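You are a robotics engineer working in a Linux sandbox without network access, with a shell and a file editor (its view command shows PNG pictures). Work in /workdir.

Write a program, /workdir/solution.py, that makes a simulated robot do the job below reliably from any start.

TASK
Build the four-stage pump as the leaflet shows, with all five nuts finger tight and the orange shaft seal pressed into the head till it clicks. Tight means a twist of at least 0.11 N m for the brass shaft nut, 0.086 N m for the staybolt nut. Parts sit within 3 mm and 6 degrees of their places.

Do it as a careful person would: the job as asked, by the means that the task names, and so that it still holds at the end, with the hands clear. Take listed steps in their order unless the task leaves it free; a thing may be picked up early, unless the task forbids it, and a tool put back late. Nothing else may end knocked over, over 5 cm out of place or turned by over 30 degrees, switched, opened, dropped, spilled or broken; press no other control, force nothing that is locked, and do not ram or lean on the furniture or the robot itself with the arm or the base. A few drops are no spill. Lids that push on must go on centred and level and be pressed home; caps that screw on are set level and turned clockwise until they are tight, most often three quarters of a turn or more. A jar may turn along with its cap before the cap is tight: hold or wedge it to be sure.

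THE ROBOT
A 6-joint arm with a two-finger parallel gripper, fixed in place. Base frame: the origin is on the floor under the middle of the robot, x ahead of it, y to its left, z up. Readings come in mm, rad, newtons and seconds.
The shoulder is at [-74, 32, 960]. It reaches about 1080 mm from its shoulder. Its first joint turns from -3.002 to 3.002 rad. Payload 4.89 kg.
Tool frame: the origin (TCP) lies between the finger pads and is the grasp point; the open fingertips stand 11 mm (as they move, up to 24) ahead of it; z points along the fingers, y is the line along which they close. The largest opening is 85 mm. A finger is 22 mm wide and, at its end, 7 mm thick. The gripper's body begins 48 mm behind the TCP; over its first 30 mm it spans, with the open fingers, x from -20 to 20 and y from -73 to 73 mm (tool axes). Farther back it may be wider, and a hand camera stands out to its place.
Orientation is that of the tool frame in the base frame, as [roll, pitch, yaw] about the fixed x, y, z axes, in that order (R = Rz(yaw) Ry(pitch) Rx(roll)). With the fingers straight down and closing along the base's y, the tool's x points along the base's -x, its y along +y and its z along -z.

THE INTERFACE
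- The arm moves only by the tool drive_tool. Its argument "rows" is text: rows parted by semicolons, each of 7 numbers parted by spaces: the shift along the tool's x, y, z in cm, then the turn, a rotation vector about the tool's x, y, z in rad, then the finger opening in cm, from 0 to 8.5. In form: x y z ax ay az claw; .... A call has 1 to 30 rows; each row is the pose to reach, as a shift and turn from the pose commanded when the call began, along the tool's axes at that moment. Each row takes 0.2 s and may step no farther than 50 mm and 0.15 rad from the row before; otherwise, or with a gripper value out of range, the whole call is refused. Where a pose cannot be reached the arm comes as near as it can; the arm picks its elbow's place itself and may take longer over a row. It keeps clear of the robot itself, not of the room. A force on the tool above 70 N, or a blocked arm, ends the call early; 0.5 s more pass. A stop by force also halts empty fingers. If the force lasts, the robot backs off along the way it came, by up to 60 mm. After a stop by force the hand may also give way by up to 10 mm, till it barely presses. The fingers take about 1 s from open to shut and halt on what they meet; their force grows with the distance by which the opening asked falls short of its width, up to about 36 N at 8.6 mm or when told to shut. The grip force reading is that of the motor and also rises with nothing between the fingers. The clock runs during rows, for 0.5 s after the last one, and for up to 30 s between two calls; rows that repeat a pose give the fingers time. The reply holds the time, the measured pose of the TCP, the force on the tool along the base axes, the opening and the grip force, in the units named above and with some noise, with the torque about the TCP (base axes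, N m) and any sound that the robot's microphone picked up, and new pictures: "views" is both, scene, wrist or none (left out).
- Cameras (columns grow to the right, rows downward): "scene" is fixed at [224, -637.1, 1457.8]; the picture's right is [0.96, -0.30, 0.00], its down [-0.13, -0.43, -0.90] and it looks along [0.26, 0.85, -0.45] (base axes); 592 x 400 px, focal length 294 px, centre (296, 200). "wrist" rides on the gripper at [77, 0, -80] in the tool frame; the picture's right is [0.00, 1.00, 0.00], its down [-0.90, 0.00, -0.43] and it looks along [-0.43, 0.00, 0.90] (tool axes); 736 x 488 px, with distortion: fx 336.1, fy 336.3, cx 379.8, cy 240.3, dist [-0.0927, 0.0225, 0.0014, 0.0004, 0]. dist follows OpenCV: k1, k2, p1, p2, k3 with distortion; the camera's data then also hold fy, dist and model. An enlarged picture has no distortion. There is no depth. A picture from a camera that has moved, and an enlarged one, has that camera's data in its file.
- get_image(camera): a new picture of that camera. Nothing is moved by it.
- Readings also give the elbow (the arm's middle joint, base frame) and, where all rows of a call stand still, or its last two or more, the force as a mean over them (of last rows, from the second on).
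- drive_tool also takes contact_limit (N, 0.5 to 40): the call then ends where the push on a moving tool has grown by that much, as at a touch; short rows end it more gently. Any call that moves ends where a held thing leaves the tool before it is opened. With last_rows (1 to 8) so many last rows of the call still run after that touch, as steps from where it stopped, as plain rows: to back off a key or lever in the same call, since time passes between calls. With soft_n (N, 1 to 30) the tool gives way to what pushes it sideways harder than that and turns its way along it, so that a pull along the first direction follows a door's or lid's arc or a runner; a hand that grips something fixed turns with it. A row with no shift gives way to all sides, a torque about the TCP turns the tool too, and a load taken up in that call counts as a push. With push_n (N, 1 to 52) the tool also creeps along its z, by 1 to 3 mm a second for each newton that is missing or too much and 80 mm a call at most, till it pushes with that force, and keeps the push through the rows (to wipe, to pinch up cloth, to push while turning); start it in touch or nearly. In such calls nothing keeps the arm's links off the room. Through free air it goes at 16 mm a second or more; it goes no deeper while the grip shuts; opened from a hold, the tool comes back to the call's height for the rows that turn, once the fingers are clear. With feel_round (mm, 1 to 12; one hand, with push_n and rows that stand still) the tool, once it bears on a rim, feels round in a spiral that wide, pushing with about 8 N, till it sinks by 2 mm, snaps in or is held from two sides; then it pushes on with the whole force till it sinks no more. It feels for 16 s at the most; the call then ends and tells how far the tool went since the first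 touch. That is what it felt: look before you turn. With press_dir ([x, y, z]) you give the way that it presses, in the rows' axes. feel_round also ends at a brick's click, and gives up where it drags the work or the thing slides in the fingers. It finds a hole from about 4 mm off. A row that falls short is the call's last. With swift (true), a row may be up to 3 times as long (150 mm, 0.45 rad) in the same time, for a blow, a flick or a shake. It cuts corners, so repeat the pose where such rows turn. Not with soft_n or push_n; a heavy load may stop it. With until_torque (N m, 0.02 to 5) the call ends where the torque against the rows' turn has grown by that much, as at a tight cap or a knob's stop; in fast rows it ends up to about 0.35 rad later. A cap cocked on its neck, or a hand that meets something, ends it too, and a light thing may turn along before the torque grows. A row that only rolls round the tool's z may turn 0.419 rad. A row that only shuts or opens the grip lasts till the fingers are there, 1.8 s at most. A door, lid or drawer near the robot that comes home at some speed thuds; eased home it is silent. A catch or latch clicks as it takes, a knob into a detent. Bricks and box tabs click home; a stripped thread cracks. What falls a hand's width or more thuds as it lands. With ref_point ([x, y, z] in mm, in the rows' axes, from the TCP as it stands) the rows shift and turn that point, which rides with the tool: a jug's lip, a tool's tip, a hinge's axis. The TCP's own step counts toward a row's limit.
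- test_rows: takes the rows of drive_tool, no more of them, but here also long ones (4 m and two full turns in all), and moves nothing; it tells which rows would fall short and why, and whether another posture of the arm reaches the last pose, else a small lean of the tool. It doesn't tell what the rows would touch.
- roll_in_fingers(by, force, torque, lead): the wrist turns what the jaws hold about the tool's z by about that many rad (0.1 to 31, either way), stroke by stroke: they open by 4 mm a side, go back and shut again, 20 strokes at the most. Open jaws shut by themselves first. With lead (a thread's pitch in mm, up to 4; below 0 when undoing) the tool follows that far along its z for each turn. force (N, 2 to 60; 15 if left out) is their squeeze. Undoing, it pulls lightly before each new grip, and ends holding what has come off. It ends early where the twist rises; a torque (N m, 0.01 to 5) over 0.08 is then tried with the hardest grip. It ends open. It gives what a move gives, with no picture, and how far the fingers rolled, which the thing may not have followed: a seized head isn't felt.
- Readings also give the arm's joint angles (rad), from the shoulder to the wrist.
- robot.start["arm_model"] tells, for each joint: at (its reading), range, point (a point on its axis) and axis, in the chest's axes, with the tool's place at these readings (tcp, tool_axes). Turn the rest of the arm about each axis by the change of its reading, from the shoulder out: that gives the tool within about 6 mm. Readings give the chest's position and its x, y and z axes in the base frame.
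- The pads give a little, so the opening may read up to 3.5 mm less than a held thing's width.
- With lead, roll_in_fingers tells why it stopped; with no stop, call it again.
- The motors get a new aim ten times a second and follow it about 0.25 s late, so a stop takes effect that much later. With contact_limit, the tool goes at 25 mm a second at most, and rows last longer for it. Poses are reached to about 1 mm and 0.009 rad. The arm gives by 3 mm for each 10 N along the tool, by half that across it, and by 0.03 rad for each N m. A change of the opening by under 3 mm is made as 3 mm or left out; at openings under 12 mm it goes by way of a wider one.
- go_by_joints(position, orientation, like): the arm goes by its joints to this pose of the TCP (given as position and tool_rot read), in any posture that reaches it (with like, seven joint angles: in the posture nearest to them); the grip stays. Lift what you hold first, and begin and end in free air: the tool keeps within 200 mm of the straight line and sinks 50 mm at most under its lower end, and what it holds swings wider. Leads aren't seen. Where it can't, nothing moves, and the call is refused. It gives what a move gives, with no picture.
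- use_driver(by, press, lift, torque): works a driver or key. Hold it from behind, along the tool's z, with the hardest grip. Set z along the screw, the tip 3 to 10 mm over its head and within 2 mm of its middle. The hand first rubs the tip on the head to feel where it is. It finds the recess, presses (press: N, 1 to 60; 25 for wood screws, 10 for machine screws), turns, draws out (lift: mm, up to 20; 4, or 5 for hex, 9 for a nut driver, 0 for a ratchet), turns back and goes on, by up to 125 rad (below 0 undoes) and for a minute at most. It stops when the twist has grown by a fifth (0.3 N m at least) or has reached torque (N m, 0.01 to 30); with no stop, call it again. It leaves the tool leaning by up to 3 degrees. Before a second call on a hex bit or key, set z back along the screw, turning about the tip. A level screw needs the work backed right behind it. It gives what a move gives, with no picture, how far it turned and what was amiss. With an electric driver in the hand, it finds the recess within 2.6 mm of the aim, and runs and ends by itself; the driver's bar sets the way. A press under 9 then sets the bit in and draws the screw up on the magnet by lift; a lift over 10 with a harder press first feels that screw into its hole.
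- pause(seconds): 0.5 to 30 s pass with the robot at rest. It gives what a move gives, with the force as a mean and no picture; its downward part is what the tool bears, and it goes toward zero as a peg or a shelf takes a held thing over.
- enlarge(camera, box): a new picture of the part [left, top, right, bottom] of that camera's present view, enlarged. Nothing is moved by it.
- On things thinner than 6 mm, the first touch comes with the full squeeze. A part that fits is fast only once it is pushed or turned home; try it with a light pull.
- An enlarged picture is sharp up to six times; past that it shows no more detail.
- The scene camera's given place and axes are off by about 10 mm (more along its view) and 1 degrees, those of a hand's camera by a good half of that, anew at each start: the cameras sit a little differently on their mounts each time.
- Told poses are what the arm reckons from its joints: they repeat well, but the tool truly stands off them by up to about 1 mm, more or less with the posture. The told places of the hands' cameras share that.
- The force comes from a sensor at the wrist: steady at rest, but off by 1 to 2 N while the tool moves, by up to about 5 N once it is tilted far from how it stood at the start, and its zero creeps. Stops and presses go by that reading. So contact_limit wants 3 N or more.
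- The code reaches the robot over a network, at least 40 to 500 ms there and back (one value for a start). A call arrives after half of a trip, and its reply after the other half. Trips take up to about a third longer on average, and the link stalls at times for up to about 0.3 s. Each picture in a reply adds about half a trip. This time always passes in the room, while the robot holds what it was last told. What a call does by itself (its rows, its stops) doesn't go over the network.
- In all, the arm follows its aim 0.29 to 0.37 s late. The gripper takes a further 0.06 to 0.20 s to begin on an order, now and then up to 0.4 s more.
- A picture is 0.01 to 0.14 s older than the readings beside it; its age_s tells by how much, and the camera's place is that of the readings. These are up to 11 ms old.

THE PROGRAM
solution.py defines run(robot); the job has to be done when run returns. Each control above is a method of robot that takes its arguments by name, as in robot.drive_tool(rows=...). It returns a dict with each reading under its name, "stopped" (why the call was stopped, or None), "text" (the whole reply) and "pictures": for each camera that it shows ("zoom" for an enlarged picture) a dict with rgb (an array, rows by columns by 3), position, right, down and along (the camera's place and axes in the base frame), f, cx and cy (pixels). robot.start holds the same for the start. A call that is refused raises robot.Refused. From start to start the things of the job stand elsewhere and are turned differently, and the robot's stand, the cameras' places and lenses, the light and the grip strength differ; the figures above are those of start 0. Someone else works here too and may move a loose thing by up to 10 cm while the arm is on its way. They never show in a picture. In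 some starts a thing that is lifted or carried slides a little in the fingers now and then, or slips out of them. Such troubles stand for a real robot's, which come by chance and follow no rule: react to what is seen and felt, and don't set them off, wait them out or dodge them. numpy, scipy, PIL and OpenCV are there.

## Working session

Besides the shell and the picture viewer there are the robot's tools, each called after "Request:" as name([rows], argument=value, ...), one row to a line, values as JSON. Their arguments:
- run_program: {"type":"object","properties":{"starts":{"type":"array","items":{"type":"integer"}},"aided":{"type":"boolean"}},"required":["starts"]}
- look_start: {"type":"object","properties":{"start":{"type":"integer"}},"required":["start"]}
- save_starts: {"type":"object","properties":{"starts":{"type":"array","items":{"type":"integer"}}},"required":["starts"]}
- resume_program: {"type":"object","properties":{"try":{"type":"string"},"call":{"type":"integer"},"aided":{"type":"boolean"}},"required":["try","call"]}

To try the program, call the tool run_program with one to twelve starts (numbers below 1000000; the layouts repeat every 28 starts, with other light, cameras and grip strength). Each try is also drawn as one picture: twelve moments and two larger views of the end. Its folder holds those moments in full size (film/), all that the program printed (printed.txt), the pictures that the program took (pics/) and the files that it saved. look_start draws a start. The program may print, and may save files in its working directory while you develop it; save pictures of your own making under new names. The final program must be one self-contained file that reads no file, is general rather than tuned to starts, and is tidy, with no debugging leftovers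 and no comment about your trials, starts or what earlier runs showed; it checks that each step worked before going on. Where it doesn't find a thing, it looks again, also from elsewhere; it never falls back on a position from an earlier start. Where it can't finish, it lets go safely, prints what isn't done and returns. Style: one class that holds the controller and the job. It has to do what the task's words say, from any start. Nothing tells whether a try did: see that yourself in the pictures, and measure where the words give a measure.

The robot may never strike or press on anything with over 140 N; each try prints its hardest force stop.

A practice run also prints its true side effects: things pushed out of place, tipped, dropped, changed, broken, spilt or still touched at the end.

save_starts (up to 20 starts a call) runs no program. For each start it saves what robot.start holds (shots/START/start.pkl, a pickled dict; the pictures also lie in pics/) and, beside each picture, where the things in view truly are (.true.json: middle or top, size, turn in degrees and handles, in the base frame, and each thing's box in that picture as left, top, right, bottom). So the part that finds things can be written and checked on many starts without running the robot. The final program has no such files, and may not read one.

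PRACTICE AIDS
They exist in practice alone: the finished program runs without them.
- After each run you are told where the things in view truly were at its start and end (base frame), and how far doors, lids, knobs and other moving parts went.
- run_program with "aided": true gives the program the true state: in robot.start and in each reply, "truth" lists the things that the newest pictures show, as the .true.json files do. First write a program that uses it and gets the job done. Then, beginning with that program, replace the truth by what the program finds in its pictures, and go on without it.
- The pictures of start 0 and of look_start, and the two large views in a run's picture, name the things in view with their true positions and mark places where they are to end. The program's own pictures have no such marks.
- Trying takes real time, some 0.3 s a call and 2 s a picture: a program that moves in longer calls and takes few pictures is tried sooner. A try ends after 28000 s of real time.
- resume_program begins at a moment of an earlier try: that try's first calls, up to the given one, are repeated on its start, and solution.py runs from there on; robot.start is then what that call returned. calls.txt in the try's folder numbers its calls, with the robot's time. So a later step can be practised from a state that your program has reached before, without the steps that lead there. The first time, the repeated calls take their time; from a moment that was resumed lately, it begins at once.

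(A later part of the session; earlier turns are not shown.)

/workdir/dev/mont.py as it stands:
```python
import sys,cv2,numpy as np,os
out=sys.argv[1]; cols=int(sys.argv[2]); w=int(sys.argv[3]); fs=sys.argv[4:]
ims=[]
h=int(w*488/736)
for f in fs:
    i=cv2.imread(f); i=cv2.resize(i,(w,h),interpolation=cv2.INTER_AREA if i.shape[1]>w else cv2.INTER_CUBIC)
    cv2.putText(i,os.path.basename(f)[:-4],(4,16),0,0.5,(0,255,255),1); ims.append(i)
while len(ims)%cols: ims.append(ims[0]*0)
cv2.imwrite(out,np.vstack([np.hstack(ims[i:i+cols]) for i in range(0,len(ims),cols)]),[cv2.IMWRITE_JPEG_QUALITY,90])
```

```bash
cd /workdir; cat > dev/exp_base.py <<'E'
import numpy as np, cv2, pickle, time
from scipy.spatial.transform import Rotation as Rot

def down(yaw):
    return Rot.from_euler('xyz',[np.pi,0,np.pi+yaw]).as_matrix()
def tip(w): return 11.2+np.sqrt(57.15**2-(w/2-5.2)**2)-43.4

class Job:
    def __init__(s, robot):
        s.r=robot; s.take(robot.start); s.claw=robot.start['gripper_width']/10; s.claw=min(s.claw,8.5); s.cp=s.p.copy(); s.cR=s.R.copy(); s.log=[]; s.n=0
    def take(s,d):
        s.d=d; s.p=np.array(d['position'],float); s.R=Rot.from_euler('xyz',d['tool_rot']).as_matrix(); return d
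    def say(s,d,tag=''):
        extra=[l for l in d['text'].split('\n') if not l.startswith(('time','position','tool_rot','wrist_force','torque','gripper_','joint','elbow','chest','mean force'))]
        print(s.n,tag,d['time'],s.p.round(1),'err',(s.p-s.cp).round(1),'F',d.get('mean force',d['wrist_force']),'T',d['torque'],'w',d['gripper_width'],d['gripper_force'],' | '.join(extra)[:260])
    def go(s,p,R=None,hold=1,step=45,tag='',**kw):
        R=s.cR if R is None else R
        dp=s.cR.T@(np.array(p,float)-s.cp); rv=Rot.from_matrix(s.cR.T@R).as_rotvec()
        n=int(max(1,np.ceil(np.linalg.norm(dp)/step),np.ceil(np.linalg.norm(rv)/0.14)))
        rows=['%.3f %.3f %.3f %.5f %.5f %.5f %.2f'%(*(dp*(i+1)/n/10),*(rv*(i+1)/n),s.claw) for i in range(n)]
        rows+=[rows[-1]]*hold
        d=s.take(s.r.drive_tool(rows=';'.join(rows[:30]),**kw)); s.n+=1
        p=np.array(p,float)
        if d['stopped'] or 'push_n' in kw:
            u=p-s.cp
            if np.linalg.norm(u)<1e-6: u=R[:,2]
            u/=np.linalg.norm(u); p=s.cp+u*((s.p-s.cp)@u)
        s.cp=p; s.cR=R
        s.say(d,tag); return d
    def z(s,z,**kw): return s.go([s.cp[0],s.cp[1],z],**kw)
    def grip(s,w,**kw):
        s.claw=w/10; return s.go(s.cp,hold=2,tag='grip',**kw)
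    def zoom(j,P,half):
        R=j.R; pos=j.p+R@[77,0,-80]; A=R@np.array([[0,1,0],[-0.9024,0,-0.431],[-0.431,0,0.9024]]).T
        q=(np.array(P,float)-pos)@A; x=q[0]/q[2]; y=q[1]/q[2]
        u=379.8+336.1*x; v=240.3+336.1*y; h=half*336/q[2]
        d=j.r.enlarge(camera='wrist',box=[max(0,int(u-1.5*h)),max(0,int(v-h)),min(736,int(u+1.5*h)),min(488,int(v+h))]); j.n+=1
    def pick(s,xy,yaw,w,ztip,wopen,wclose=0):
        s.z(max(s.cp[2],980)); s.claw=wopen/10
        s.go([*xy,980],down(yaw)); s.z(ztip+tip(w)+30); s.z(ztip+tip(w),contact_limit=6,tag='pick')
        s.grip(wclose); s.z(s.cp[2]+20,step=10); s.z(980)
B=np.array([415.6,-400.6]); BY=0.003
E
cp dev/exp_base.py solution.py; cat >> solution.py <<'E'
def run(robot):
    j=Job(robot)
    # touch shaft tip with palm, base top with fingers
    j.go([*B,980],down(BY)); j.z(880); j.z(840,contact_limit=5,tag='palm'); j.z(980)
    j.pick((370,-118),0,76,757,85)
    j.go([*B,960],down(BY),views='wrist'); j.z(930); j.z(866,contact_limit=5,tag='ins',views='wrist'); j.grip(85,views='wrist'); j.z(980); j.zoom([*B,830],70)
    j.pick((279,-326),np.radians(39-90+60),58,740.7,72)
    j.go([*B,950],down(BY),views='wrist'); j.z(925); j.z(866,contact_limit=5,tag='ins',views='wrist'); j.grip(64,views='wrist'); j.z(980); j.zoom([*B,830],70)
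    j.pick((303,-494),0,21,743,40)
    j.go([*B,950],down(BY),views='wrist'); j.z(925); j.z(866,contact_limit=5,tag='ins',views='wrist'); j.grip(30,views='wrist'); j.z(980); j.zoom([*B,830],70)
E
```

```text
(no output)
```

Request:
run_program(starts=[7])

```text
start 7: the program ran to its end; ended at 85 s after 43 calls; force stops 0; side effects: none; picture: runs/008_start7/film.png
truly, at the start (base frame, mm): stage chamber middle [618.0, -370.0, 753.0], turned 173.0 degrees; stage impeller middle [279.0, -326.0, 746.0], turned 159.0 degrees; spacer sleeve middle [303.0, -494.0, 745.0], turned 157.0 degrees; stage chamber middle [548.0, -112.0, 753.0], turned -109.0 degrees; stage impeller middle [387.0, -551.0, 746.0], turned -43.0 degrees; spacer sleeve middle [279.0, -120.0, 745.0], turned 2.0 degrees; stage chamber middle [502.0, -241.0, 753.0], turned 13.0 degrees; stage impeller middle [296.0, -231.0, 746.0], turned 151.0 degrees; spacer sleeve middle [533.0, -328.0, 745.0], turned -99.0 degrees; stage chamber middle [370.0, -118.0, 753.0], turned -72.0 degrees; stage impeller middle [487.0, -696.0, 746.0], turned -16.0 degrees; outer jacket middle [475.0, 10.0, 786.0], turned 173.0 degrees; pump head middle [553.0, -543.0, 752.0], turned 52.0 degrees; brass shaft nut middle [610.0, 54.0, 745.0], turned -88.0 degrees; orange shaft seal middle [256.0, -486.0, 745.0], turned -177.0 degrees; staybolt nut middle [524.0, -796.0, 745.0], turned 35.0 degrees
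truly, at the end (base frame, mm): stage chamber middle [618.0, -370.0, 753.0], turned 173.0 degrees; stage impeller middle [415.0, -400.0, 796.0], turned 150.0 degrees; spacer sleeve middle [415.0, -400.0, 807.0], turned 164.0 degrees; stage chamber middle [548.0, -112.0, 753.0], turned -109.0 degrees; stage impeller middle [387.0, -551.0, 746.0], turned -43.0 degrees; spacer sleeve middle [279.0, -120.0, 745.0], turned 2.0 degrees; stage chamber middle [502.0, -241.0, 753.0], turned 13.0 degrees; stage impeller middle [296.0, -231.0, 746.0], turned 151.0 degrees; spacer sleeve middle [533.0, -328.0, 745.0], turned -99.0 degrees; stage chamber middle [415.0, -400.0, 796.0], turned -69.0 degrees; stage impeller middle [487.0, -696.0, 746.0], turned -16.0 degrees; outer jacket middle [475.0, 10.0, 786.0], turned 173.0 degrees; pump head middle [553.0, -543.0, 752.0], turned 52.0 degrees; brass shaft nut middle [610.0, 54.0, 745.0], turned -88.0 degrees; orange shaft seal middle [256.0, -486.0, 745.0], turned -177.0 degrees; staybolt nut middle [524.0, -796.0, 745.0], turned 35.0 degrees
w 72.0 0.1 
22 grip 45.6 [ 278.8 -325.2  761.1] err [-0.2  0.8  0.6] F [-0.21, -0.34, 0.94] T [0.07, -0.03, 0.03] w 56.7 42.1 
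23  47.2 [ 278.7 -325.1  780.5] err [-0.3  0.9  0. ] F [-0.9, -0.2, -1.0] T [0.02, -0.14, 0.0] w 56.7 42.4 
24  49.5 [ 278.6 -325.   979.9] err [-0.4  1.  -0.1] F [0.1, 0.5, -1.4] T [-0.05, 0.0, -0.01] w 56.7 42.2 
25  51.5 [ 415.  -399.7  950.1] err [-0.6  0.9  0.1] F [-0.8, -0.3, -1.0] T [0.03, -0.1, -0.01] w 56.7 42.1 
26  53.1 [ 415.4 -399.7  924.7] err [-0.2  0.9 -0.3] F [0.4, -0.3, -0.6] T [0.05, 0.04, 0.0] w 56.7 42.9 
27 ins 55.5 [ 415.3 -400.2  897.7] err [-0.3  0.4  0. ] F [-0.1, -0.1, -1.0] T [0.02, 0.01, -0.01] w 56.7 42.5 stopped in row 2: the force on the tool changed by as much as was asked; the commanded pose now lies on the row's line, as far along as the tool got
28 grip 57.5 [ 415.3 -400.3  897.5] err [-0.3  0.3 -0.2] F [-0.07, -0.1, -0.39] T [0.0, 0.03, -0.02] w 63.7 0.0 
29  59.4 [ 415.2 -400.   979.8] err [-0.4  0.6 -0.2] F [0.1, 0.1, -0.2] T [-0.03, 0.0, -0.03] w 63.7 0.2 
31  61.3 [ 415.2 -400.1  979.8] err [-0.4  0.5 -0.2] F [0.03, 0.15, -0.22] T [0.01, 0.0, -0.03] w 63.7 0.0 
32  63.4 [ 302.4 -493.4  980. ] err [-0.6  0.6  0. ] F [0.3, -0.2, 0.0] T [0.05, 0.05, -0.01] w 39.5 0.1 
33  65.6 [ 302.4 -493.5  797.5] err [-0.6  0.5 -0.2] F [-0.2, -0.3, 0.3] T [0.03, -0.02, -0.01] w 39.5 0.0 
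34 pick 68.0 [ 302.6 -494.   767.2] err [-0.4  0.  -0.5] F [-1.0, -0.7, 0.0] T [0.1, -0.12, -0.01] w 39.5 0.1 
35 grip 70.0 [ 302.6 -493.9  767.2] err [-0.4  0.1 -0.5] F [-0.94, -0.65, 0.15] T [0.06, -0.08, -0.01] w 20.8 43.7 
36  71.6 [ 302.2 -493.5  787.1] err [-0.8  0.5 -0.6] F [-0.4, -1.1, -0.7] T [0.14, -0.06, -0.01] w 20.8 44.3 
37  73.8 [ 302.2 -493.1  979.7] err [-0.8  0.9 -0.3] F [0.1, 0.1, -0.2] T [-0.01, 0.03, -0.02] w 20.8 44.1 
38  75.8 [ 415.5 -400.4  949.9] err [-0.1  0.2 -0.1] F [-0.6, -0.8, 0.2] T [0.12, -0.11, 0.01] w 20.8 43.5 
39  77.5 [ 414.9 -400.4  924.6] err [-0.7  0.2 -0.4] F [0.0, -0.3, 0.3] T [0.04, -0.01, -0.01] w 20.8 43.5 
40 ins 80.1 [ 414.6 -400.3  893.2] err [-1.   0.3  0. ] F [-0.3, -0.5, 0.1] T [0.11, -0.05, -0.03] w 20.8 43.8 stopped in row 2: the force on the tool changed by as much as was asked; the commanded pose now lies on the row's line, as far along as the tool got
41 grip 82.1 [ 414.6 -400.4  893.2] err [-1.   0.2  0. ] F [-0.23, -0.4, -0.05] T [0.11, -0.06, -0.02] w 29.6 0.1 
42  83.9 [ 415.4 -400.3  980. ] err [-0.2  0.3  0. ] F [-0.1, 0.1, 0.2] T [-0.01, 0.0, -0.01] w 29.6 0.1
```

```bash
cd /workdir; head -24 runs/008_start7/printed.txt | cut -c1-170; python3 dev/mont.py out/a.jpg 3 600 $(ls runs/008_start7/pics/*{zoom,wrist}.png | sort | tail -12)
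```

```text
1  2.4 [ 415.2 -400.6  980.1] err [-0.4  0.   0.1] F [0.7, 0.3, 0.4] T [-0.03, 0.09, -0.01] w 85.3 0.1 
2  4.2 [ 415.3 -399.7  879.7] err [-0.3  0.9 -0.3] F [0.3, -0.3, 0.3] T [0.04, 0.03, -0.01] w 85.3 0.0 
3 palm 6.3 [ 415.4 -400.5  862.6] err [-0.2  0.1  0. ] F [-0.5, -0.1, 0.7] T [0.06, -0.08, -0.01] w 85.3 0.1 stopped in row 1: the force on the tool changed by as much as
4  8.2 [ 415.2 -399.9  980.1] err [-0.4  0.7  0.1] F [-0.2, 0.0, -0.1] T [0.0, -0.04, 0.0] w 85.3 0.0 
5  9.6 [ 415.3 -400.   980. ] err [-0.3  0.6  0. ] F [0.02, -0.01, -0.11] T [-0.05, -0.03, 0.01] w 85.3 0.1 
6  12.2 [ 369.7 -117.2  979.9] err [-0.3  0.8 -0.1] F [-0.1, -0.6, 0.3] T [0.1, -0.03, -0.01] w 85.3 0.0 
7  14.2 [ 369.9 -117.3  801.5] err [-0.1  0.7 -0.1] F [-0.6, -0.8, 0.5] T [0.1, -0.08, -0.01] w 85.3 0.1 
8 pick 16.6 [ 370.  -117.3  771.7] err [0.  0.7 0.1] F [-0.3, -0.6, 0.0] T [0.08, -0.03, 0.01] w 85.3 0.1 
9 grip 18.8 [ 370.  -117.5  772.1] err [0.  0.5 0.5] F [-0.08, -0.79, 0.7] T [0.2, 0.04, 0.03] w 75.9 42.4 
10  20.4 [ 369.8 -117.2  791.9] err [-0.2  0.8  0.3] F [-0.8, -0.3, -2.4] T [0.06, -0.12, -0.01] w 75.9 43.1 
11  22.6 [ 369.4 -117.   979.9] err [-0.6  1.  -0.1] F [-0.5, -0.3, -2.4] T [0.05, -0.08, -0.01] w 75.9 42.7 
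12  25.3 [ 415.  -400.4  959.6] err [-0.6  0.2 -0.4] F [-0.1, 0.0, -1.9] T [0.01, 0.0, 0.01] w 75.9 42.5 
13  26.9 [ 415.3 -400.   929.9] err [-0.3  0.6 -0.1] F [-0.3, -0.3, -1.4] T [0.04, -0.03, -0.01] w 75.9 42.5 
14 ins 30.7 [ 414.7 -400.2  866.4] err [-0.9  0.4  0.4] F [0.3, -0.7, -1.4] T [0.08, 0.02, 0.01] w 75.9 42.9 
15 grip 32.9 [ 414.7 -400.2  866.5] err [-0.9  0.4  0.5] F [-0.04, -0.34, 0.06] T [0.02, -0.07, -0.01] w 85.3 0.1 
16  34.9 [ 414.8 -400.2  980.2] err [-0.8  0.4  0.2] F [-0.4, -0.4, -0.4] T [0.05, -0.06, 0.0] w 85.3 0.1 
18  36.9 [ 414.8 -400.3  980.1] err [-0.8  0.3  0.1] F [-0.21, -0.26, -0.58] T [0.08, -0.09, -0.01] w 85.3 0.0 
19  38.9 [ 278.4 -325.5  979.7] err [-0.6  0.5 -0.3] F [0.6, 0.0, -0.2] T [0.03, 0.07, -0.01] w 72.0 0.2 
20  41.1 [ 278.6 -325.1  791. ] err [-0.4  0.9  0.5] F [0.1, -0.4, 0.7] T [0.04, 0.01, 0.01] w 72.0 0.1 
21 pick 43.6 [ 278.7 -325.2  760.6] err [-0.3  0.8  0.1] F [-0.1, -0.5, 1.0] T [0.09, -0.02, 0.03] w 72.0 0.1 
22 grip 45.6 [ 278.8 -325.2  761.1] err [-0.2  0.8  0.6] F [-0.21, -0.34, 0.94] T [0.07, -0.03, 0.03] w 56.7 42.1 
23  47.2 [ 278.7 -325.1  780.5] err [-0.3  0.9  0. ] F [-0.9, -0.2, -1.0] T [0.02, -0.14, 0.0] w 56.7 42.4 
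24  49.5 [ 278.6 -325.   979.9] err [-0.4  1.  -0.1] F [0.1, 0.5, -1.4] T [-0.05, 0.0, -0.01] w 56.7 42.2 
25  51.5 [ 415.  -399.7  950.1] err [-0.6  0.9  0.1] F [-0.8, -0.3, -1.0] T [0.03, -0.1, -0.01] w 56.7 42.1 
```

View /workdir/out/a.jpg

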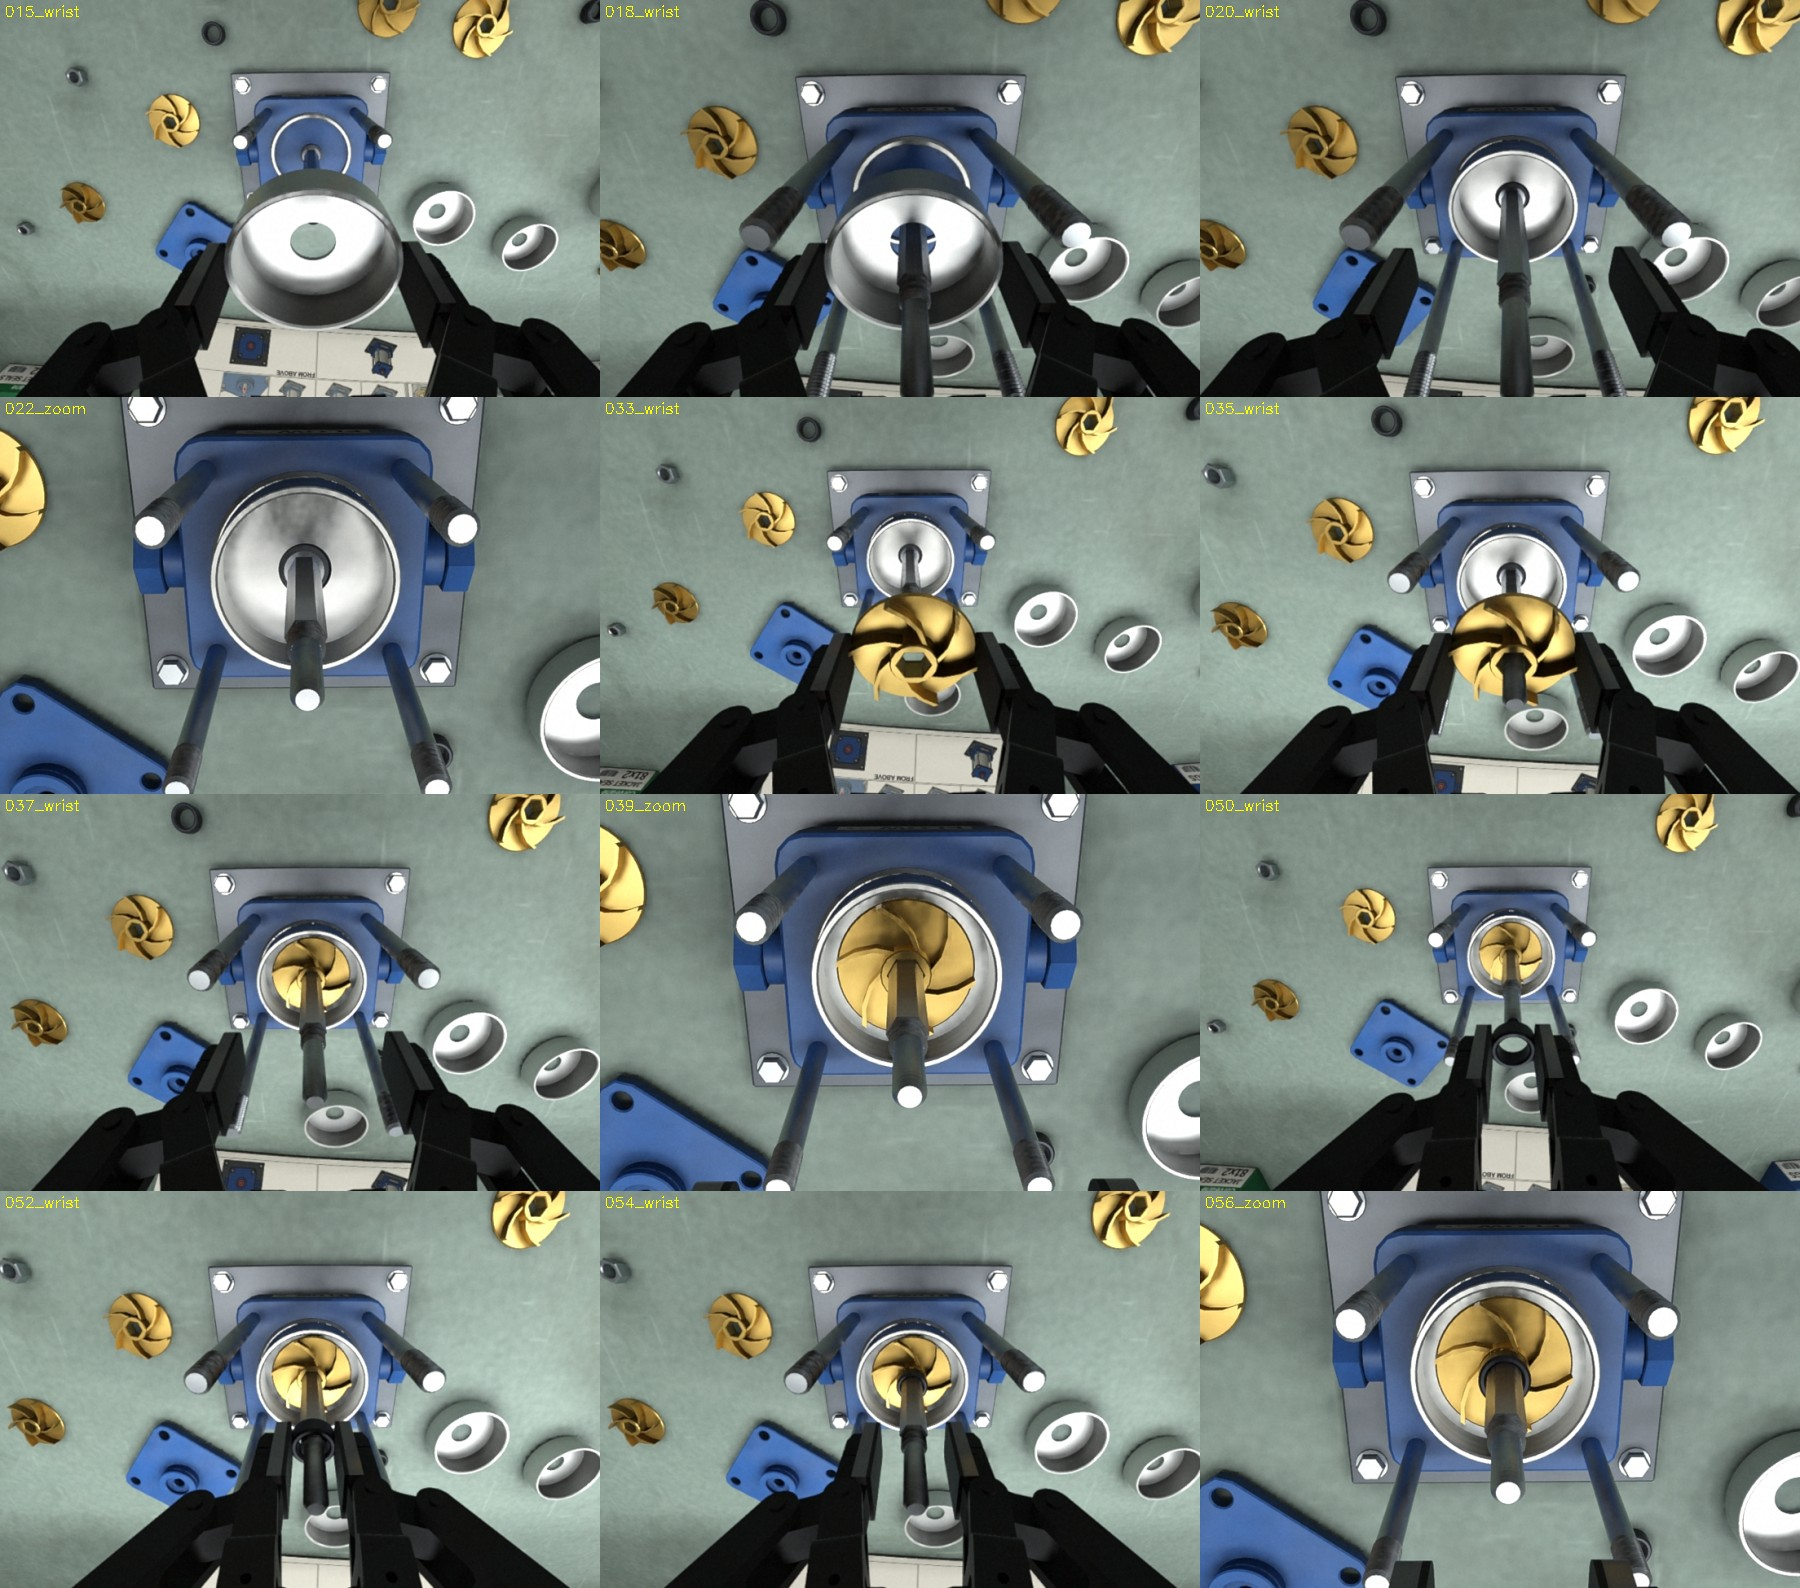

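```bash
cd /workdir; cp dev/exp_base.py solution.py; cat >> solution.py <<'E'
def run(robot):
    j=Job(robot)
    j.cR=down(BY); j.cp=np.array([*B,980.])
    def ins(zend,wopen,z0=930,lim=12):
        j.go([*B,960],down(BY)); j.z(z0); j.z(zend,contact_limit=lim,tag='ins')
        j.go(j.cp,hold=3,tag='rest'); j.grip(wopen); j.z(980); j.zoom([*B,850],60)
    j.pick((548,-112),0,76,757,85); ins(865,85)
    j.pick((387,-551),np.radians(-43+30),58,740.7,72); ins(865,64)
    j.pick((279,-120),0,21,743,40); ins(865,30)
    j.pick((502,-241),0,76,757,85); ins(865,85)
    j.pick((296,-231),np.radians(151-150),58,740.7,72); ins(865,64)
    j.pick((533,-328),0,21,743,40); ins(865,30)
    j.pick((618,-370),0,76,757,85); ins(865,85)
    j.pick((487,-696),np.radians(-16+30),58,740.7,72); ins(865,64,lim=5)
E
```

```text
(no output)
```

Request:
resume_program(try="008_start7", call=42)

```text
start 7: the program ran to its end; ended at 305 s after 112 calls; force stops 0; side effects: none; picture: runs/009_start7/film.png
truly, at the start (base frame, mm): stage chamber middle [618.0, -370.0, 753.0], turned 173.0 degrees; stage impeller middle [279.0, -326.0, 746.0], turned 159.0 degrees; spacer sleeve middle [303.0, -494.0, 745.0], turned 157.0 degrees; stage chamber middle [548.0, -112.0, 753.0], turned -109.0 degrees; stage impeller middle [387.0, -551.0, 746.0], turned -43.0 degrees; spacer sleeve middle [279.0, -120.0, 745.0], turned 2.0 degrees; stage chamber middle [502.0, -241.0, 753.0], turned 13.0 degrees; stage impeller middle [296.0, -231.0, 746.0], turned 151.0 degrees; spacer sleeve middle [533.0, -328.0, 745.0], turned -99.0 degrees; stage chamber middle [370.0, -118.0, 753.0], turned -72.0 degrees; stage impeller middle [487.0, -696.0, 746.0], turned -16.0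 degrees; outer jacket middle [475.0, 10.0, 786.0], turned 173.0 degrees; pump head middle [553.0, -543.0, 752.0], turned 52.0 degrees; brass shaft nut middle [610.0, 54.0, 745.0], turned -88.0 degrees; orange shaft seal middle [256.0, -486.0, 745.0], turned -177.0 degrees; staybolt nut middle [524.0, -796.0, 745.0], turned 35.0 degrees
truly, at the end (base frame, mm): stage chamber middle [416.0, -400.0, 862.0], turned 173.0 degrees; stage chamber middle [415.0, -400.0, 818.0], turned -110.0 degrees; spacer sleeve middle [279.0, -120.0, 745.0], turned 2.0 degrees; stage chamber middle [415.0, -400.0, 840.0], turned 13.0 degrees; stage chamber middle [415.0, -400.0, 796.0], turned -69.0 degrees; stage impeller middle [415.0, -400.0, 860.0], turned -29.0 degrees; outer jacket middle [475.0, 10.0, 786.0], turned 173.0 degrees; pump head middle [553.0, -543.0, 752.0], turned 52.0 degrees; brass shaft nut middle [610.0, 54.0, 745.0], turned -88.0 degrees; orange shaft seal middle [256.0, -486.0, 745.0], turned -177.0 degrees; staybolt nut middle [524.0, -796.0, 745.0], turned 35.0 degrees; staybolt nut middle [338.0, -794.0, 745.0], turned 16.0 degrees; staybolt nut middle [246.0, -614.0, 745.0], turned -82.0 degrees; staybolt nut middle [336.0, -647.0, 745.0], turned 3.0 degrees; leaflet middle [804.0, -402.0, 873.0], turned -97.0 degrees
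3 [ 617.7 -369.4  979.3] err [-0.3  0.6 -0.7] F [0.1, -0.7, -2.4] T [0.08, 0.01, 0.0] w 75.9 43.1 
92  266.5 [ 415.1 -400.3  959.5] err [-0.5  0.3 -0.5] F [0.0, -0.2, -1.9] T [0.02, 0.02, -0.01] w 75.9 42.8 
93  267.9 [ 415.5 -400.5  929.6] err [-0.1  0.1 -0.4] F [-0.6, -0.4, -2.4] T [0.06, -0.07, -0.02] w 75.9 43.4 
94 ins 271.3 [ 415.1 -400.7  881. ] err [-0.5 -0.1  0. ] F [-0.4, 0.2, 1.2] T [0.04, -0.05, -0.01] w 75.9 43.4 stopped in row 2: the force on the tool changed by as much as was asked; the commanded pose now lies on the row's line, as far along as the tool got
95 rest 273.1 [ 415.1 -400.7  881. ] err [-0.5 -0.1  0. ] F [-0.65, -0.31, 0.43] T [0.12, -0.12, -0.01] w 75.9 43.1 
96 grip 274.9 [ 415.1 -400.7  881.1] err [-0.5 -0.1  0.1] F [-0.5, -0.43, 0.44] T [0.06, -0.08, 0.0] w 85.3 0.0 
97  276.7 [ 414.9 -400.   980.1] err [-0.7  0.6  0.1] F [0.1, 0.1, -0.8] T [-0.02, 0.04, -0.01] w 85.3 0.1 
99  278.8 [ 415.  -400.1  980. ] err [-0.6  0.5  0. ] F [-0.11, 0.11, -0.59] T [0.0, 0.0, -0.01] w 85.3 0.0 
100  281.5 [ 486.8 -695.3  980. ] err [-0.2  0.7  0. ] F [0.1, 0.0, 0.4] T [-0.01, 0.02, -0.02] w 72.3 0.0 
101  283.7 [ 487.1 -696.1  791.2] err [ 0.1 -0.1  0.7] F [-0.2, -0.6, 0.6] T [0.09, 0.01, 0.02] w 72.3 0.0 
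102 pick 286.1 [ 487.1 -696.   761.1] err [0.1 0.  0.6] F [-0.1, -0.7, 0.4] T [0.11, 0.0, 0.02] w 72.3 0.1 
103 grip 288.4 [ 487.1 -696.   761.5] err [0.1 0.  1. ] F [-0.5, -0.06, 0.5] T [-0.02, -0.08, 0.0] w 56.7 43.1 
104  290.2 [ 487.1 -695.8  780.8] err [0.1 0.2 0.3] F [-0.5, 0.2, -1.5] T [-0.01, -0.05, -0.01] w 56.7 42.9 
105  292.4 [ 487.  -695.5  981. ] err [0.  0.5 1. ] F [-0.8, -0.3, -1.4] T [0.04, -0.08, -0.01] w 56.7 43.0 
106  295.0 [ 415.2 -400.3  959.7] err [-0.4  0.3 -0.3] F [-0.5, -0.2, -1.0] T [0.03, -0.07, -0.02] w 56.7 43.3 
107  296.4 [ 415.3 -400.5  930.4] err [-0.3  0.1  0.4] F [0.2, 0.3, -1.0] T [-0.05, 0.04, 0.01] w 56.7 42.4 
108 ins 299.2 [ 415.1 -400.5  893.8] err [-0.5  0.1  0. ] F [-0.4, 0.3, 1.2] T [-0.02, -0.01, 0.03] w 56.7 43.1 stopped in row 2: the force on the tool changed by as much as was asked; the commanded pose now lies on the row's line, as far along as the tool got
109 rest 301.0 [ 415.1 -400.5  893.9] err [-0.5  0.1  0.1] F [-0.26, 0.09, 0.61] T [0.01, -0.02, 0.01] w 56.7 43.2 
110 grip 302.8 [ 415.1 -400.5  893.9] err [-0.5  0.1  0.1] F [-0.39, 0.12, 0.01] T [0.04, -0.07, 0.0] w 64.5 0.1 
111  304.4 [ 415.  -400.3  980. ] err [-0.6  0.3  0. ] F [-0.2, -0.1, 0.1] T [0.0, 0.01, -0.02] w 64.5 0.1
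```

```bash
cd /workdir; grep -E " ins | grip |rest|sound" runs/009_start7/printed.txt | cut -c1-140; python3 dev/mont.py out/a.jpg 3 600 $(ls runs/009_start7/pics/*zoom.png | sort | tail -9)
```

```text
5 grip 94.5 [ 547.7 -111.8  772.7] err [-0.3  0.2  1.1] F [-0.58, -0.25, 2.15] T [0.0, 0.03, 0.01] w 75.9 42.7 
10 ins 106.3 [ 415.5 -399.7  865.4] err [-0.1  0.9  0.4] F [-0.9, -0.4, -1.8] T [0.04, -0.12, 0.02] w 75.9 42.4 
11 rest 108.2 [ 415.5 -399.7  865.5] err [-0.1  0.9  0.5] F [-0.81, -0.46, -1.92] T [0.0, -0.13, 0.0] w 75.9 42.2 
12 grip 110.2 [ 415.5 -399.7  865.5] err [-0.1  0.9  0.5] F [-0.61, -0.39, -0.46] T [0.01, -0.04, 0.0] w 85.3 0.1 
19 grip 122.9 [ 386.6 -550.4  761.2] err [-0.4  0.6  0.7] F [-0.35, -0.12, 0.72] T [0.05, -0.05, 0.02] w 56.7 42.9 
24 ins 134.0 [ 414.7 -400.2  865.5] err [-0.9  0.4  0.5] F [-3.7, -0.4, 0.6] T [-0.04, -0.01, 0.02] w 56.7 42.7 
25 rest 135.8 [ 414.7 -400.2  865.4] err [-0.9  0.4  0.4] F [-3.47, -0.7, 0.44] T [0.02, 0.0, 0.02] w 56.7 42.2 
26 grip 137.8 [ 415.4 -400.1  865.5] err [-0.2  0.5  0.5] F [-0.85, -0.11, 0.17] T [0.01, -0.04, 0.02] w 64.7 0.0 
33 grip 149.7 [ 279.2 -119.5  824.2] err [ 0.2  0.5 56.5] F [-0.19, -0.48, 0.86] T [0.07, -0.02, 0.01] w 0.0 35.5 
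38 ins 161.1 [ 415.3 -400.1  934.8] err [-0.3  0.5  0. ] F [-0.5, -0.5, 1.6] T [0.03, -0.09, 0.01] w 0.0 35.6 stopped in row 2: the force on
39 rest 162.9 [ 415.3 -400.   934.8] err [-0.3  0.6  0. ] F [-0.19, -0.56, 0.59] T [0.08, -0.04, 0.01] w 0.0 35.7 
40 grip 165.1 [ 415.3 -400.   934.8] err [-0.3  0.6  0. ] F [-0.25, -0.36, 0.58] T [0.09, -0.01, 0.01] w 29.9 0.1 
47 grip 177.4 [ 501.8 -240.7  772.2] err [-0.2  0.3  0.6] F [-0.48, -0.24, 2.35] T [-0.06, -0.01, 0.02] w 75.7 43.1 
52 ins 188.6 [ 415.  -400.4  864.6] err [-0.6  0.2 -0.4] F [-0.5, 0.2, -2.2] T [-0.03, -0.08, 0.02] w 75.7 42.6 
53 rest 190.4 [ 415.1 -400.5  864.7] err [-0.5  0.1 -0.3] F [-0.4, 0.02, -1.96] T [0.06, -0.09, 0.03] w 75.7 42.8 
54 grip 192.3 [ 415.1 -400.   865. ] err [-0.5  0.6  0. ] F [-0.33, -0.07, -0.41] T [0.04, -0.01, 0.0] w 85.3 0.1 
61 grip 205.4 [ 295.9 -230.4  760.9] err [-0.1  0.6  0.4] F [-0.77, -0.4, 2.41] T [0.15, -0.08, 0.02] w 56.7 42.2 
66 ins 216.7 [ 415.5 -400.4  871.9] err [-0.1  0.2  0. ] F [-0.6, -0.1, 2.2] T [0.08, -0.01, 0.04] w 56.7 42.0 stopped in row 3: the force o
67 rest 218.5 [ 415.5 -400.4  871.9] err [-0.1  0.2  0. ] F [-0.55, -0.19, 1.71] T [0.02, 0.01, 0.03] w 56.7 41.7 
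68 grip 220.3 [ 415.5 -400.5  871.1] err [-0.1  0.1 -0.8] F [-0.28, -0.15, 1.38] T [-0.02, -0.04, 0.01] w 64.7 0.0 
75 grip 233.1 [ 532.7 -328.   767.2] err [-0.3  0.  -0.5] F [-0.34, 0.1, 0.68] T [-0.02, -0.07, 0.0] w 20.8 43.8 
80 ins 244.2 [ 415.1 -400.2  871.1] err [-0.5  0.4  0. ] F [-0.7, -0.2, 1.2] T [0.01, 0.02, 0.0] w 20.8 44.0 stopped in row 3: the force on 
81 rest 246.0 [ 415.  -400.2  871.1] err [-0.6  0.4  0. ] F [-0.32, -0.23, 0.33] T [0.0, -0.01, 0.02] w 20.8 44.1 
82 grip 248.0 [ 415.  -400.2  871.1] err [-0.6  0.4  0. ] F [-0.07, -0.16, 0.26] T [0.02, 0.04, 0.01] w 29.6 0.1 
89 grip 260.5 [ 617.6 -370.5  771.6] err [-0.4 -0.5 -0. ] F [-0.6, -0.19, 0.78] T [0.02, -0.05, 0.02] w 75.9 43.6 
94 ins 271.3 [ 415.1 -400.7  881. ] err [-0.5 -0.1  0. ] F [-0.4, 0.2, 1.2] T [0.04, -0.05, -0.01] w 75.9 43.4 stopped in row 2: the force o
95 rest 273.1 [ 415.1 -400.7  881. ] err [-0.5 -0.1  0. ] F [-0.65, -0.31, 0.43] T [0.12, -0.12, -0.01] w 75.9 43.1 
96 grip 274.9 [ 415.1 -400.7  881.1] err [-0.5 -0.1  0.1] F [-0.5, -0.43, 0.44] T [0.06, -0.08, 0.0] w 85.3 0.0 
103 grip 288.4 [ 487.1 -696.   761.5] err [0.1 0.  1. ] F [-0.5, -0.06, 0.5] T [-0.02, -0.08, 0.0] w 56.7 43.1 
108 ins 299.2 [ 415.1 -400.5  893.8] err [-0.5  0.1  0. ] F [-0.4, 0.3, 1.2] T [-0.02, -0.01, 0.03] w 56.7 43.1 stopped in row 2: the force 
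109 rest 301.0 [ 415.1 -400.5  893.9] err [-0.5  0.1  0.1] F [-0.26, 0.09, 0.61] T [0.01, -0.02, 0.01] w 56.7 43.2 
110 grip 302.8 [ 415.1 -400.5  893.9] err [-0.5  0.1  0.1] F [-0.39, 0.12, 0.01] T [0.04, -0.07, 0.0] w 64.5 0.1 
```

View /workdir/out/a.jpg

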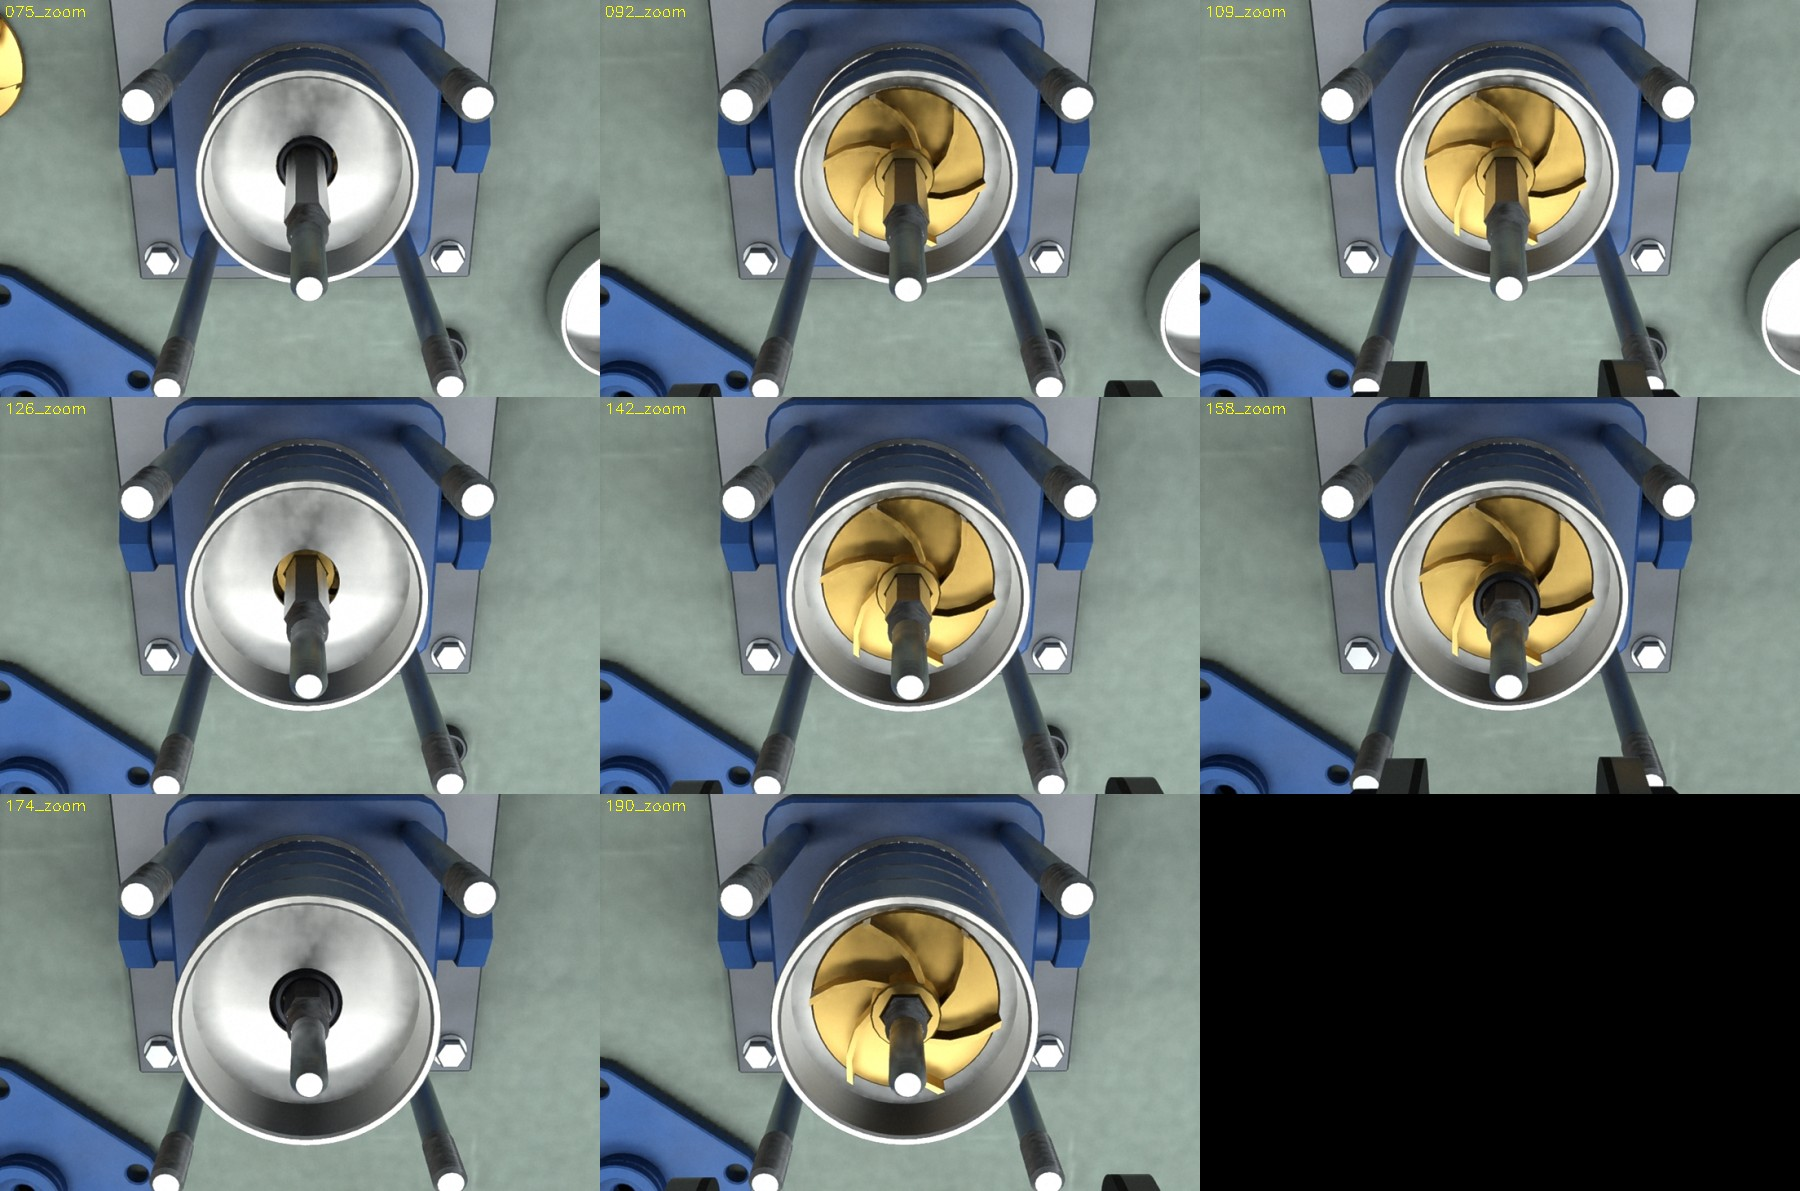

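```bash
cd /workdir; sed -n 29,33p runs/009_start7/printed.txt | cut -c1-420; grep -n "^2[78] \|^3[0-3] " runs/009_start7/printed.txt | cut -c1-420;  cp dev/exp_base.py solution.py; cat >> solution.py <<'E'
def run(robot):
    j=Job(robot)
    j.go([330,-190,950],down(0))
    def test(poses):
        rows=[]
        for p,R in poses:
            dp=j.cR.T@(np.array(p,float)-j.cp); rv=Rot.from_matrix(j.cR.T@R).as_rotvec()
            rows.append('%.3f %.3f %.3f %.5f %.5f %.5f 4'%(*(dp/10),*rv))
        d=robot.test_rows(rows=';'.join(rows)); print('   ',d['text'].replace('\n',' | ')[:600], [k for k in d if k not in('text',)][:5])
    for yaw in [-150,-120,-90,-60,-30,0,30,60,90,120,150,179]:
        print('near',yaw); R=down(np.radians(yaw)); test([([279,-120,900],R),([279,-120,767],R)])
    for r in [900,920,930,960,1020]:
      for t in [0,0.2,0.4,0.6]:
        a=-0.8; P=np.array([60+r*np.cos(a),r*np.sin(a),767]); R=down(a)@Rot.from_rotvec([0,-t,0]).as_matrix()
        print('far',r,t,R[:,2].round(2)); test([(P+[0,0,60],R),(P,R)])
E
```

```text
31  146.2 [ 279.3 -119.7  824.3] err [ 0.3  0.3 26.6] F [0.0, -0.3, 0.8] T [0.04, 0.0, 0.0] w 39.5 0.0 out of reach, approached as far as the arm can: row 5 (row 5: the arm would meet the robot's body; short by 26.0 mm and 0.0 rad)
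32 pick 147.5 [ 279.2 -119.6  824.2] err [ 0.2  0.4 56.5] F [0.0, -0.2, 0.9] T [0.03, 0.0, 0.01] w 39.5 0.0 out of reach, approached as far as the arm can: row 1 (row 1: the arm would meet the robot's body; short by 30.0 mm and 0.0 rad)
33 grip 149.7 [ 279.2 -119.5  824.2] err [ 0.2  0.5 56.5] F [-0.19, -0.48, 0.86] T [0.07, -0.02, 0.01] w 0.0 35.5 
34  151.3 [ 278.8 -119.1  844.6] err [-0.2  0.9 56.9] F [-0.9, -0.1, -0.3] T [0.02, -0.13, -0.01] w 0.0 35.1 
35  153.5 [ 278.8 -119.  1035.9] err [-0.2  1.  55.9] F [-0.3, -0.2, -0.3] T [0.04, -0.03, -0.02] w 0.0 35.3 
26:27  139.6 [ 415.4 -400.1  980. ] err [-0.2  0.5  0. ] F [-0.5, -0.3, 0.0] T [0.04, -0.06, -0.01] w 64.7 0.0 
28:30  144.2 [ 278.5 -119.6  980.3] err [-0.5  0.4  0.3] F [-0.5, -0.6, 0.1] T [0.1, -0.09, -0.01] w 39.5 0.0 
29:31  146.2 [ 279.3 -119.7  824.3] err [ 0.3  0.3 26.6] F [0.0, -0.3, 0.8] T [0.04, 0.0, 0.0] w 39.5 0.0 out of reach, approached as far as the arm can: row 5 (row 5: the arm would meet the robot's body; short by 26.0 mm and 0.0 rad)
30:32 pick 147.5 [ 279.2 -119.6  824.2] err [ 0.2  0.4 56.5] F [0.0, -0.2, 0.9] T [0.03, 0.0, 0.01] w 39.5 0.0 out of reach, approached as far as the arm can: row 1 (row 1: the arm would meet the robot's body; short by 30.0 mm and 0.0 rad)
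31:33 grip 149.7 [ 279.2 -119.5  824.2] err [ 0.2  0.5 56.5] F [-0.19, -0.48, 0.86] T [0.07, -0.02, 0.01] w 0.0 35.5 
```

Request:
run_program(starts=[7])

```text
start 7: the program ran to its end; ended at 15 s after 33 calls; force stops 0; side effects: none; picture: runs/010_start7/film.png
truly, at the start (base frame, mm): stage chamber middle [618.0, -370.0, 753.0], turned 173.0 degrees; stage impeller middle [279.0, -326.0, 746.0], turned 159.0 degrees; spacer sleeve middle [303.0, -494.0, 745.0], turned 157.0 degrees; stage chamber middle [548.0, -112.0, 753.0], turned -109.0 degrees; stage impeller middle [387.0, -551.0, 746.0], turned -43.0 degrees; spacer sleeve middle [279.0, -120.0, 745.0], turned 2.0 degrees; stage chamber middle [502.0, -241.0, 753.0], turned 13.0 degrees; stage impeller middle [296.0, -231.0, 746.0], turned 151.0 degrees; spacer sleeve middle [533.0, -328.0, 745.0], turned -99.0 degrees; stage chamber middle [370.0, -118.0, 753.0], turned -72.0 degrees; stage impeller middle [487.0, -696.0, 746.0], turned -16.0 degrees; outer jacket middle [475.0, 10.0, 786.0], turned 173.0 degrees; pump head middle [553.0, -543.0, 752.0], turned 52.0 degrees; brass shaft nut middle [610.0, 54.0, 745.0], turned -88.0 degrees; orange shaft seal middle [256.0, -486.0, 745.0], turned -177.0 degrees; staybolt nut middle [524.0, -796.0, 745.0], turned 35.0 degrees
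truly, at the end (base frame, mm): stage chamber middle [618.0, -370.0, 753.0], turned 173.0 degrees; stage impeller middle [279.0, -326.0, 746.0], turned 159.0 degrees; spacer sleeve middle [303.0, -494.0, 745.0], turned 157.0 degrees; stage chamber middle [548.0, -112.0, 753.0], turned -109.0 degrees; stage impeller middle [387.0, -551.0, 746.0], turned -43.0 degrees; spacer sleeve middle [279.0, -120.0, 745.0], turned 2.0 degrees; stage chamber middle [502.0, -241.0, 753.0], turned 13.0 degrees; stage impeller middle [296.0, -231.0, 746.0], turned 151.0 degrees; spacer sleeve middle [533.0, -328.0, 745.0], turned -99.0 degrees; stage chamber middle [370.0, -118.0, 753.0], turned -72.0 degrees; stage impeller middle [487.0, -696.0, 746.0], turned -16.0 degrees; outer jacket middle [475.0, 10.0, 786.0], turned 173.0 degrees; pump head middle [553.0, -543.0, 752.0], turned 52.0 degrees; brass shaft nut middle [610.0, 54.0, 745.0], turned -88.0 degrees; orange shaft seal middle [256.0, -486.0, 745.0], turned -177.0 degrees; staybolt nut middle [524.0, -796.0, 745.0], turned 35.0 degrees
20 0 [ 0.  0. -1.]
    every row is in reach ['stopped', 'every row is in reach', 'pictures']
far 920 0.2 [ 0.14 -0.14 -0.98]
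    every row is in reach ['stopped', 'every row is in reach', 'pictures']
far 920 0.4 [ 0.27 -0.28 -0.92]
    every row is in reach ['stopped', 'every row is in reach', 'pictures']
far 920 0.6 [ 0.39 -0.41 -0.83]
    every row is in reach ['stopped', 'every row is in reach', 'pictures']
far 930 0 [ 0.  0. -1.]
    would fall short: row 1, 2 (row 1: joint 3 at its end (1 is at the shoulder); short by 10.0 mm and 0.017 rad; no clear posture reaches the last pose from here; it does with the tool turned by [-0.192, -0.175, 0.0] rad about the base axes) ['stopped', 'would fall short', 'pictures']
far 930 0.2 [ 0.14 -0.14 -0.98]
    every row is in reach ['stopped', 'every row is in reach', 'pictures']
far 930 0.4 [ 0.27 -0.28 -0.92]
    every row is in reach ['stopped', 'every row is in reach', 'pictures']
far 930 0.6 [ 0.39 -0.41 -0.83]
    every row is in reach ['stopped', 'every row is in reach', 'pictures']
far 960 0 [ 0.  0. -1.]
    would fall short: row 1, 2 (row 1: joint 3 at its end (1 is at the shoulder); short by 41.0 mm and 0.052 rad; no clear posture reaches the last pose from here; it does with the tool turned by [-0.384, -0.367, 0.0] rad about the base axes) ['stopped', 'would fall short', 'pictures']
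far 960 0.2 [ 0.14 -0.14 -0.98]
    every row is in reach ['stopped', 'every row is in reach', 'pictures']
far 960 0.4 [ 0.27 -0.28 -0.92]
    every row is in reach ['stopped', 'every row is in reach', 'pictures']
far 960 0.6 [ 0.39 -0.41 -0.83]
    every row is in reach ['stopped', 'every row is in reach', 'pictures']
far 1020 0 [ 0.  0. -1.]
    would fall short: row 1, 2 (row 1: joint 3 at its end (1 is at the shoulder); short by 104.0 mm and 0.122 rad; no clear posture reaches the last pose from here) ['stopped', 'would fall short', 'pictures']
far 1020 0.2 [ 0.14 -0.14 -0.98]
    would fall short: row 1, 2 (row 1: joint 3 at its end (1 is at the shoulder); short by 56.0 mm and 0.052 rad; no clear posture reaches the last pose from here) ['stopped', 'would fall short', 'pictures']
far 1020 0.4 [ 0.27 -0.28 -0.92]
    would fall short: row 1, 2 (row 1: joint 3 at its end (1 is at the shoulder); short by 8.0 mm and 0.0 rad; no clear posture reaches the last pose from here) ['stopped', 'would fall short', 'pictures']
far 1020 0.6 [ 0.39 -0.41 -0.83]
    every row is in reach ['stopped', 'every row is in reach', 'pictures']
```

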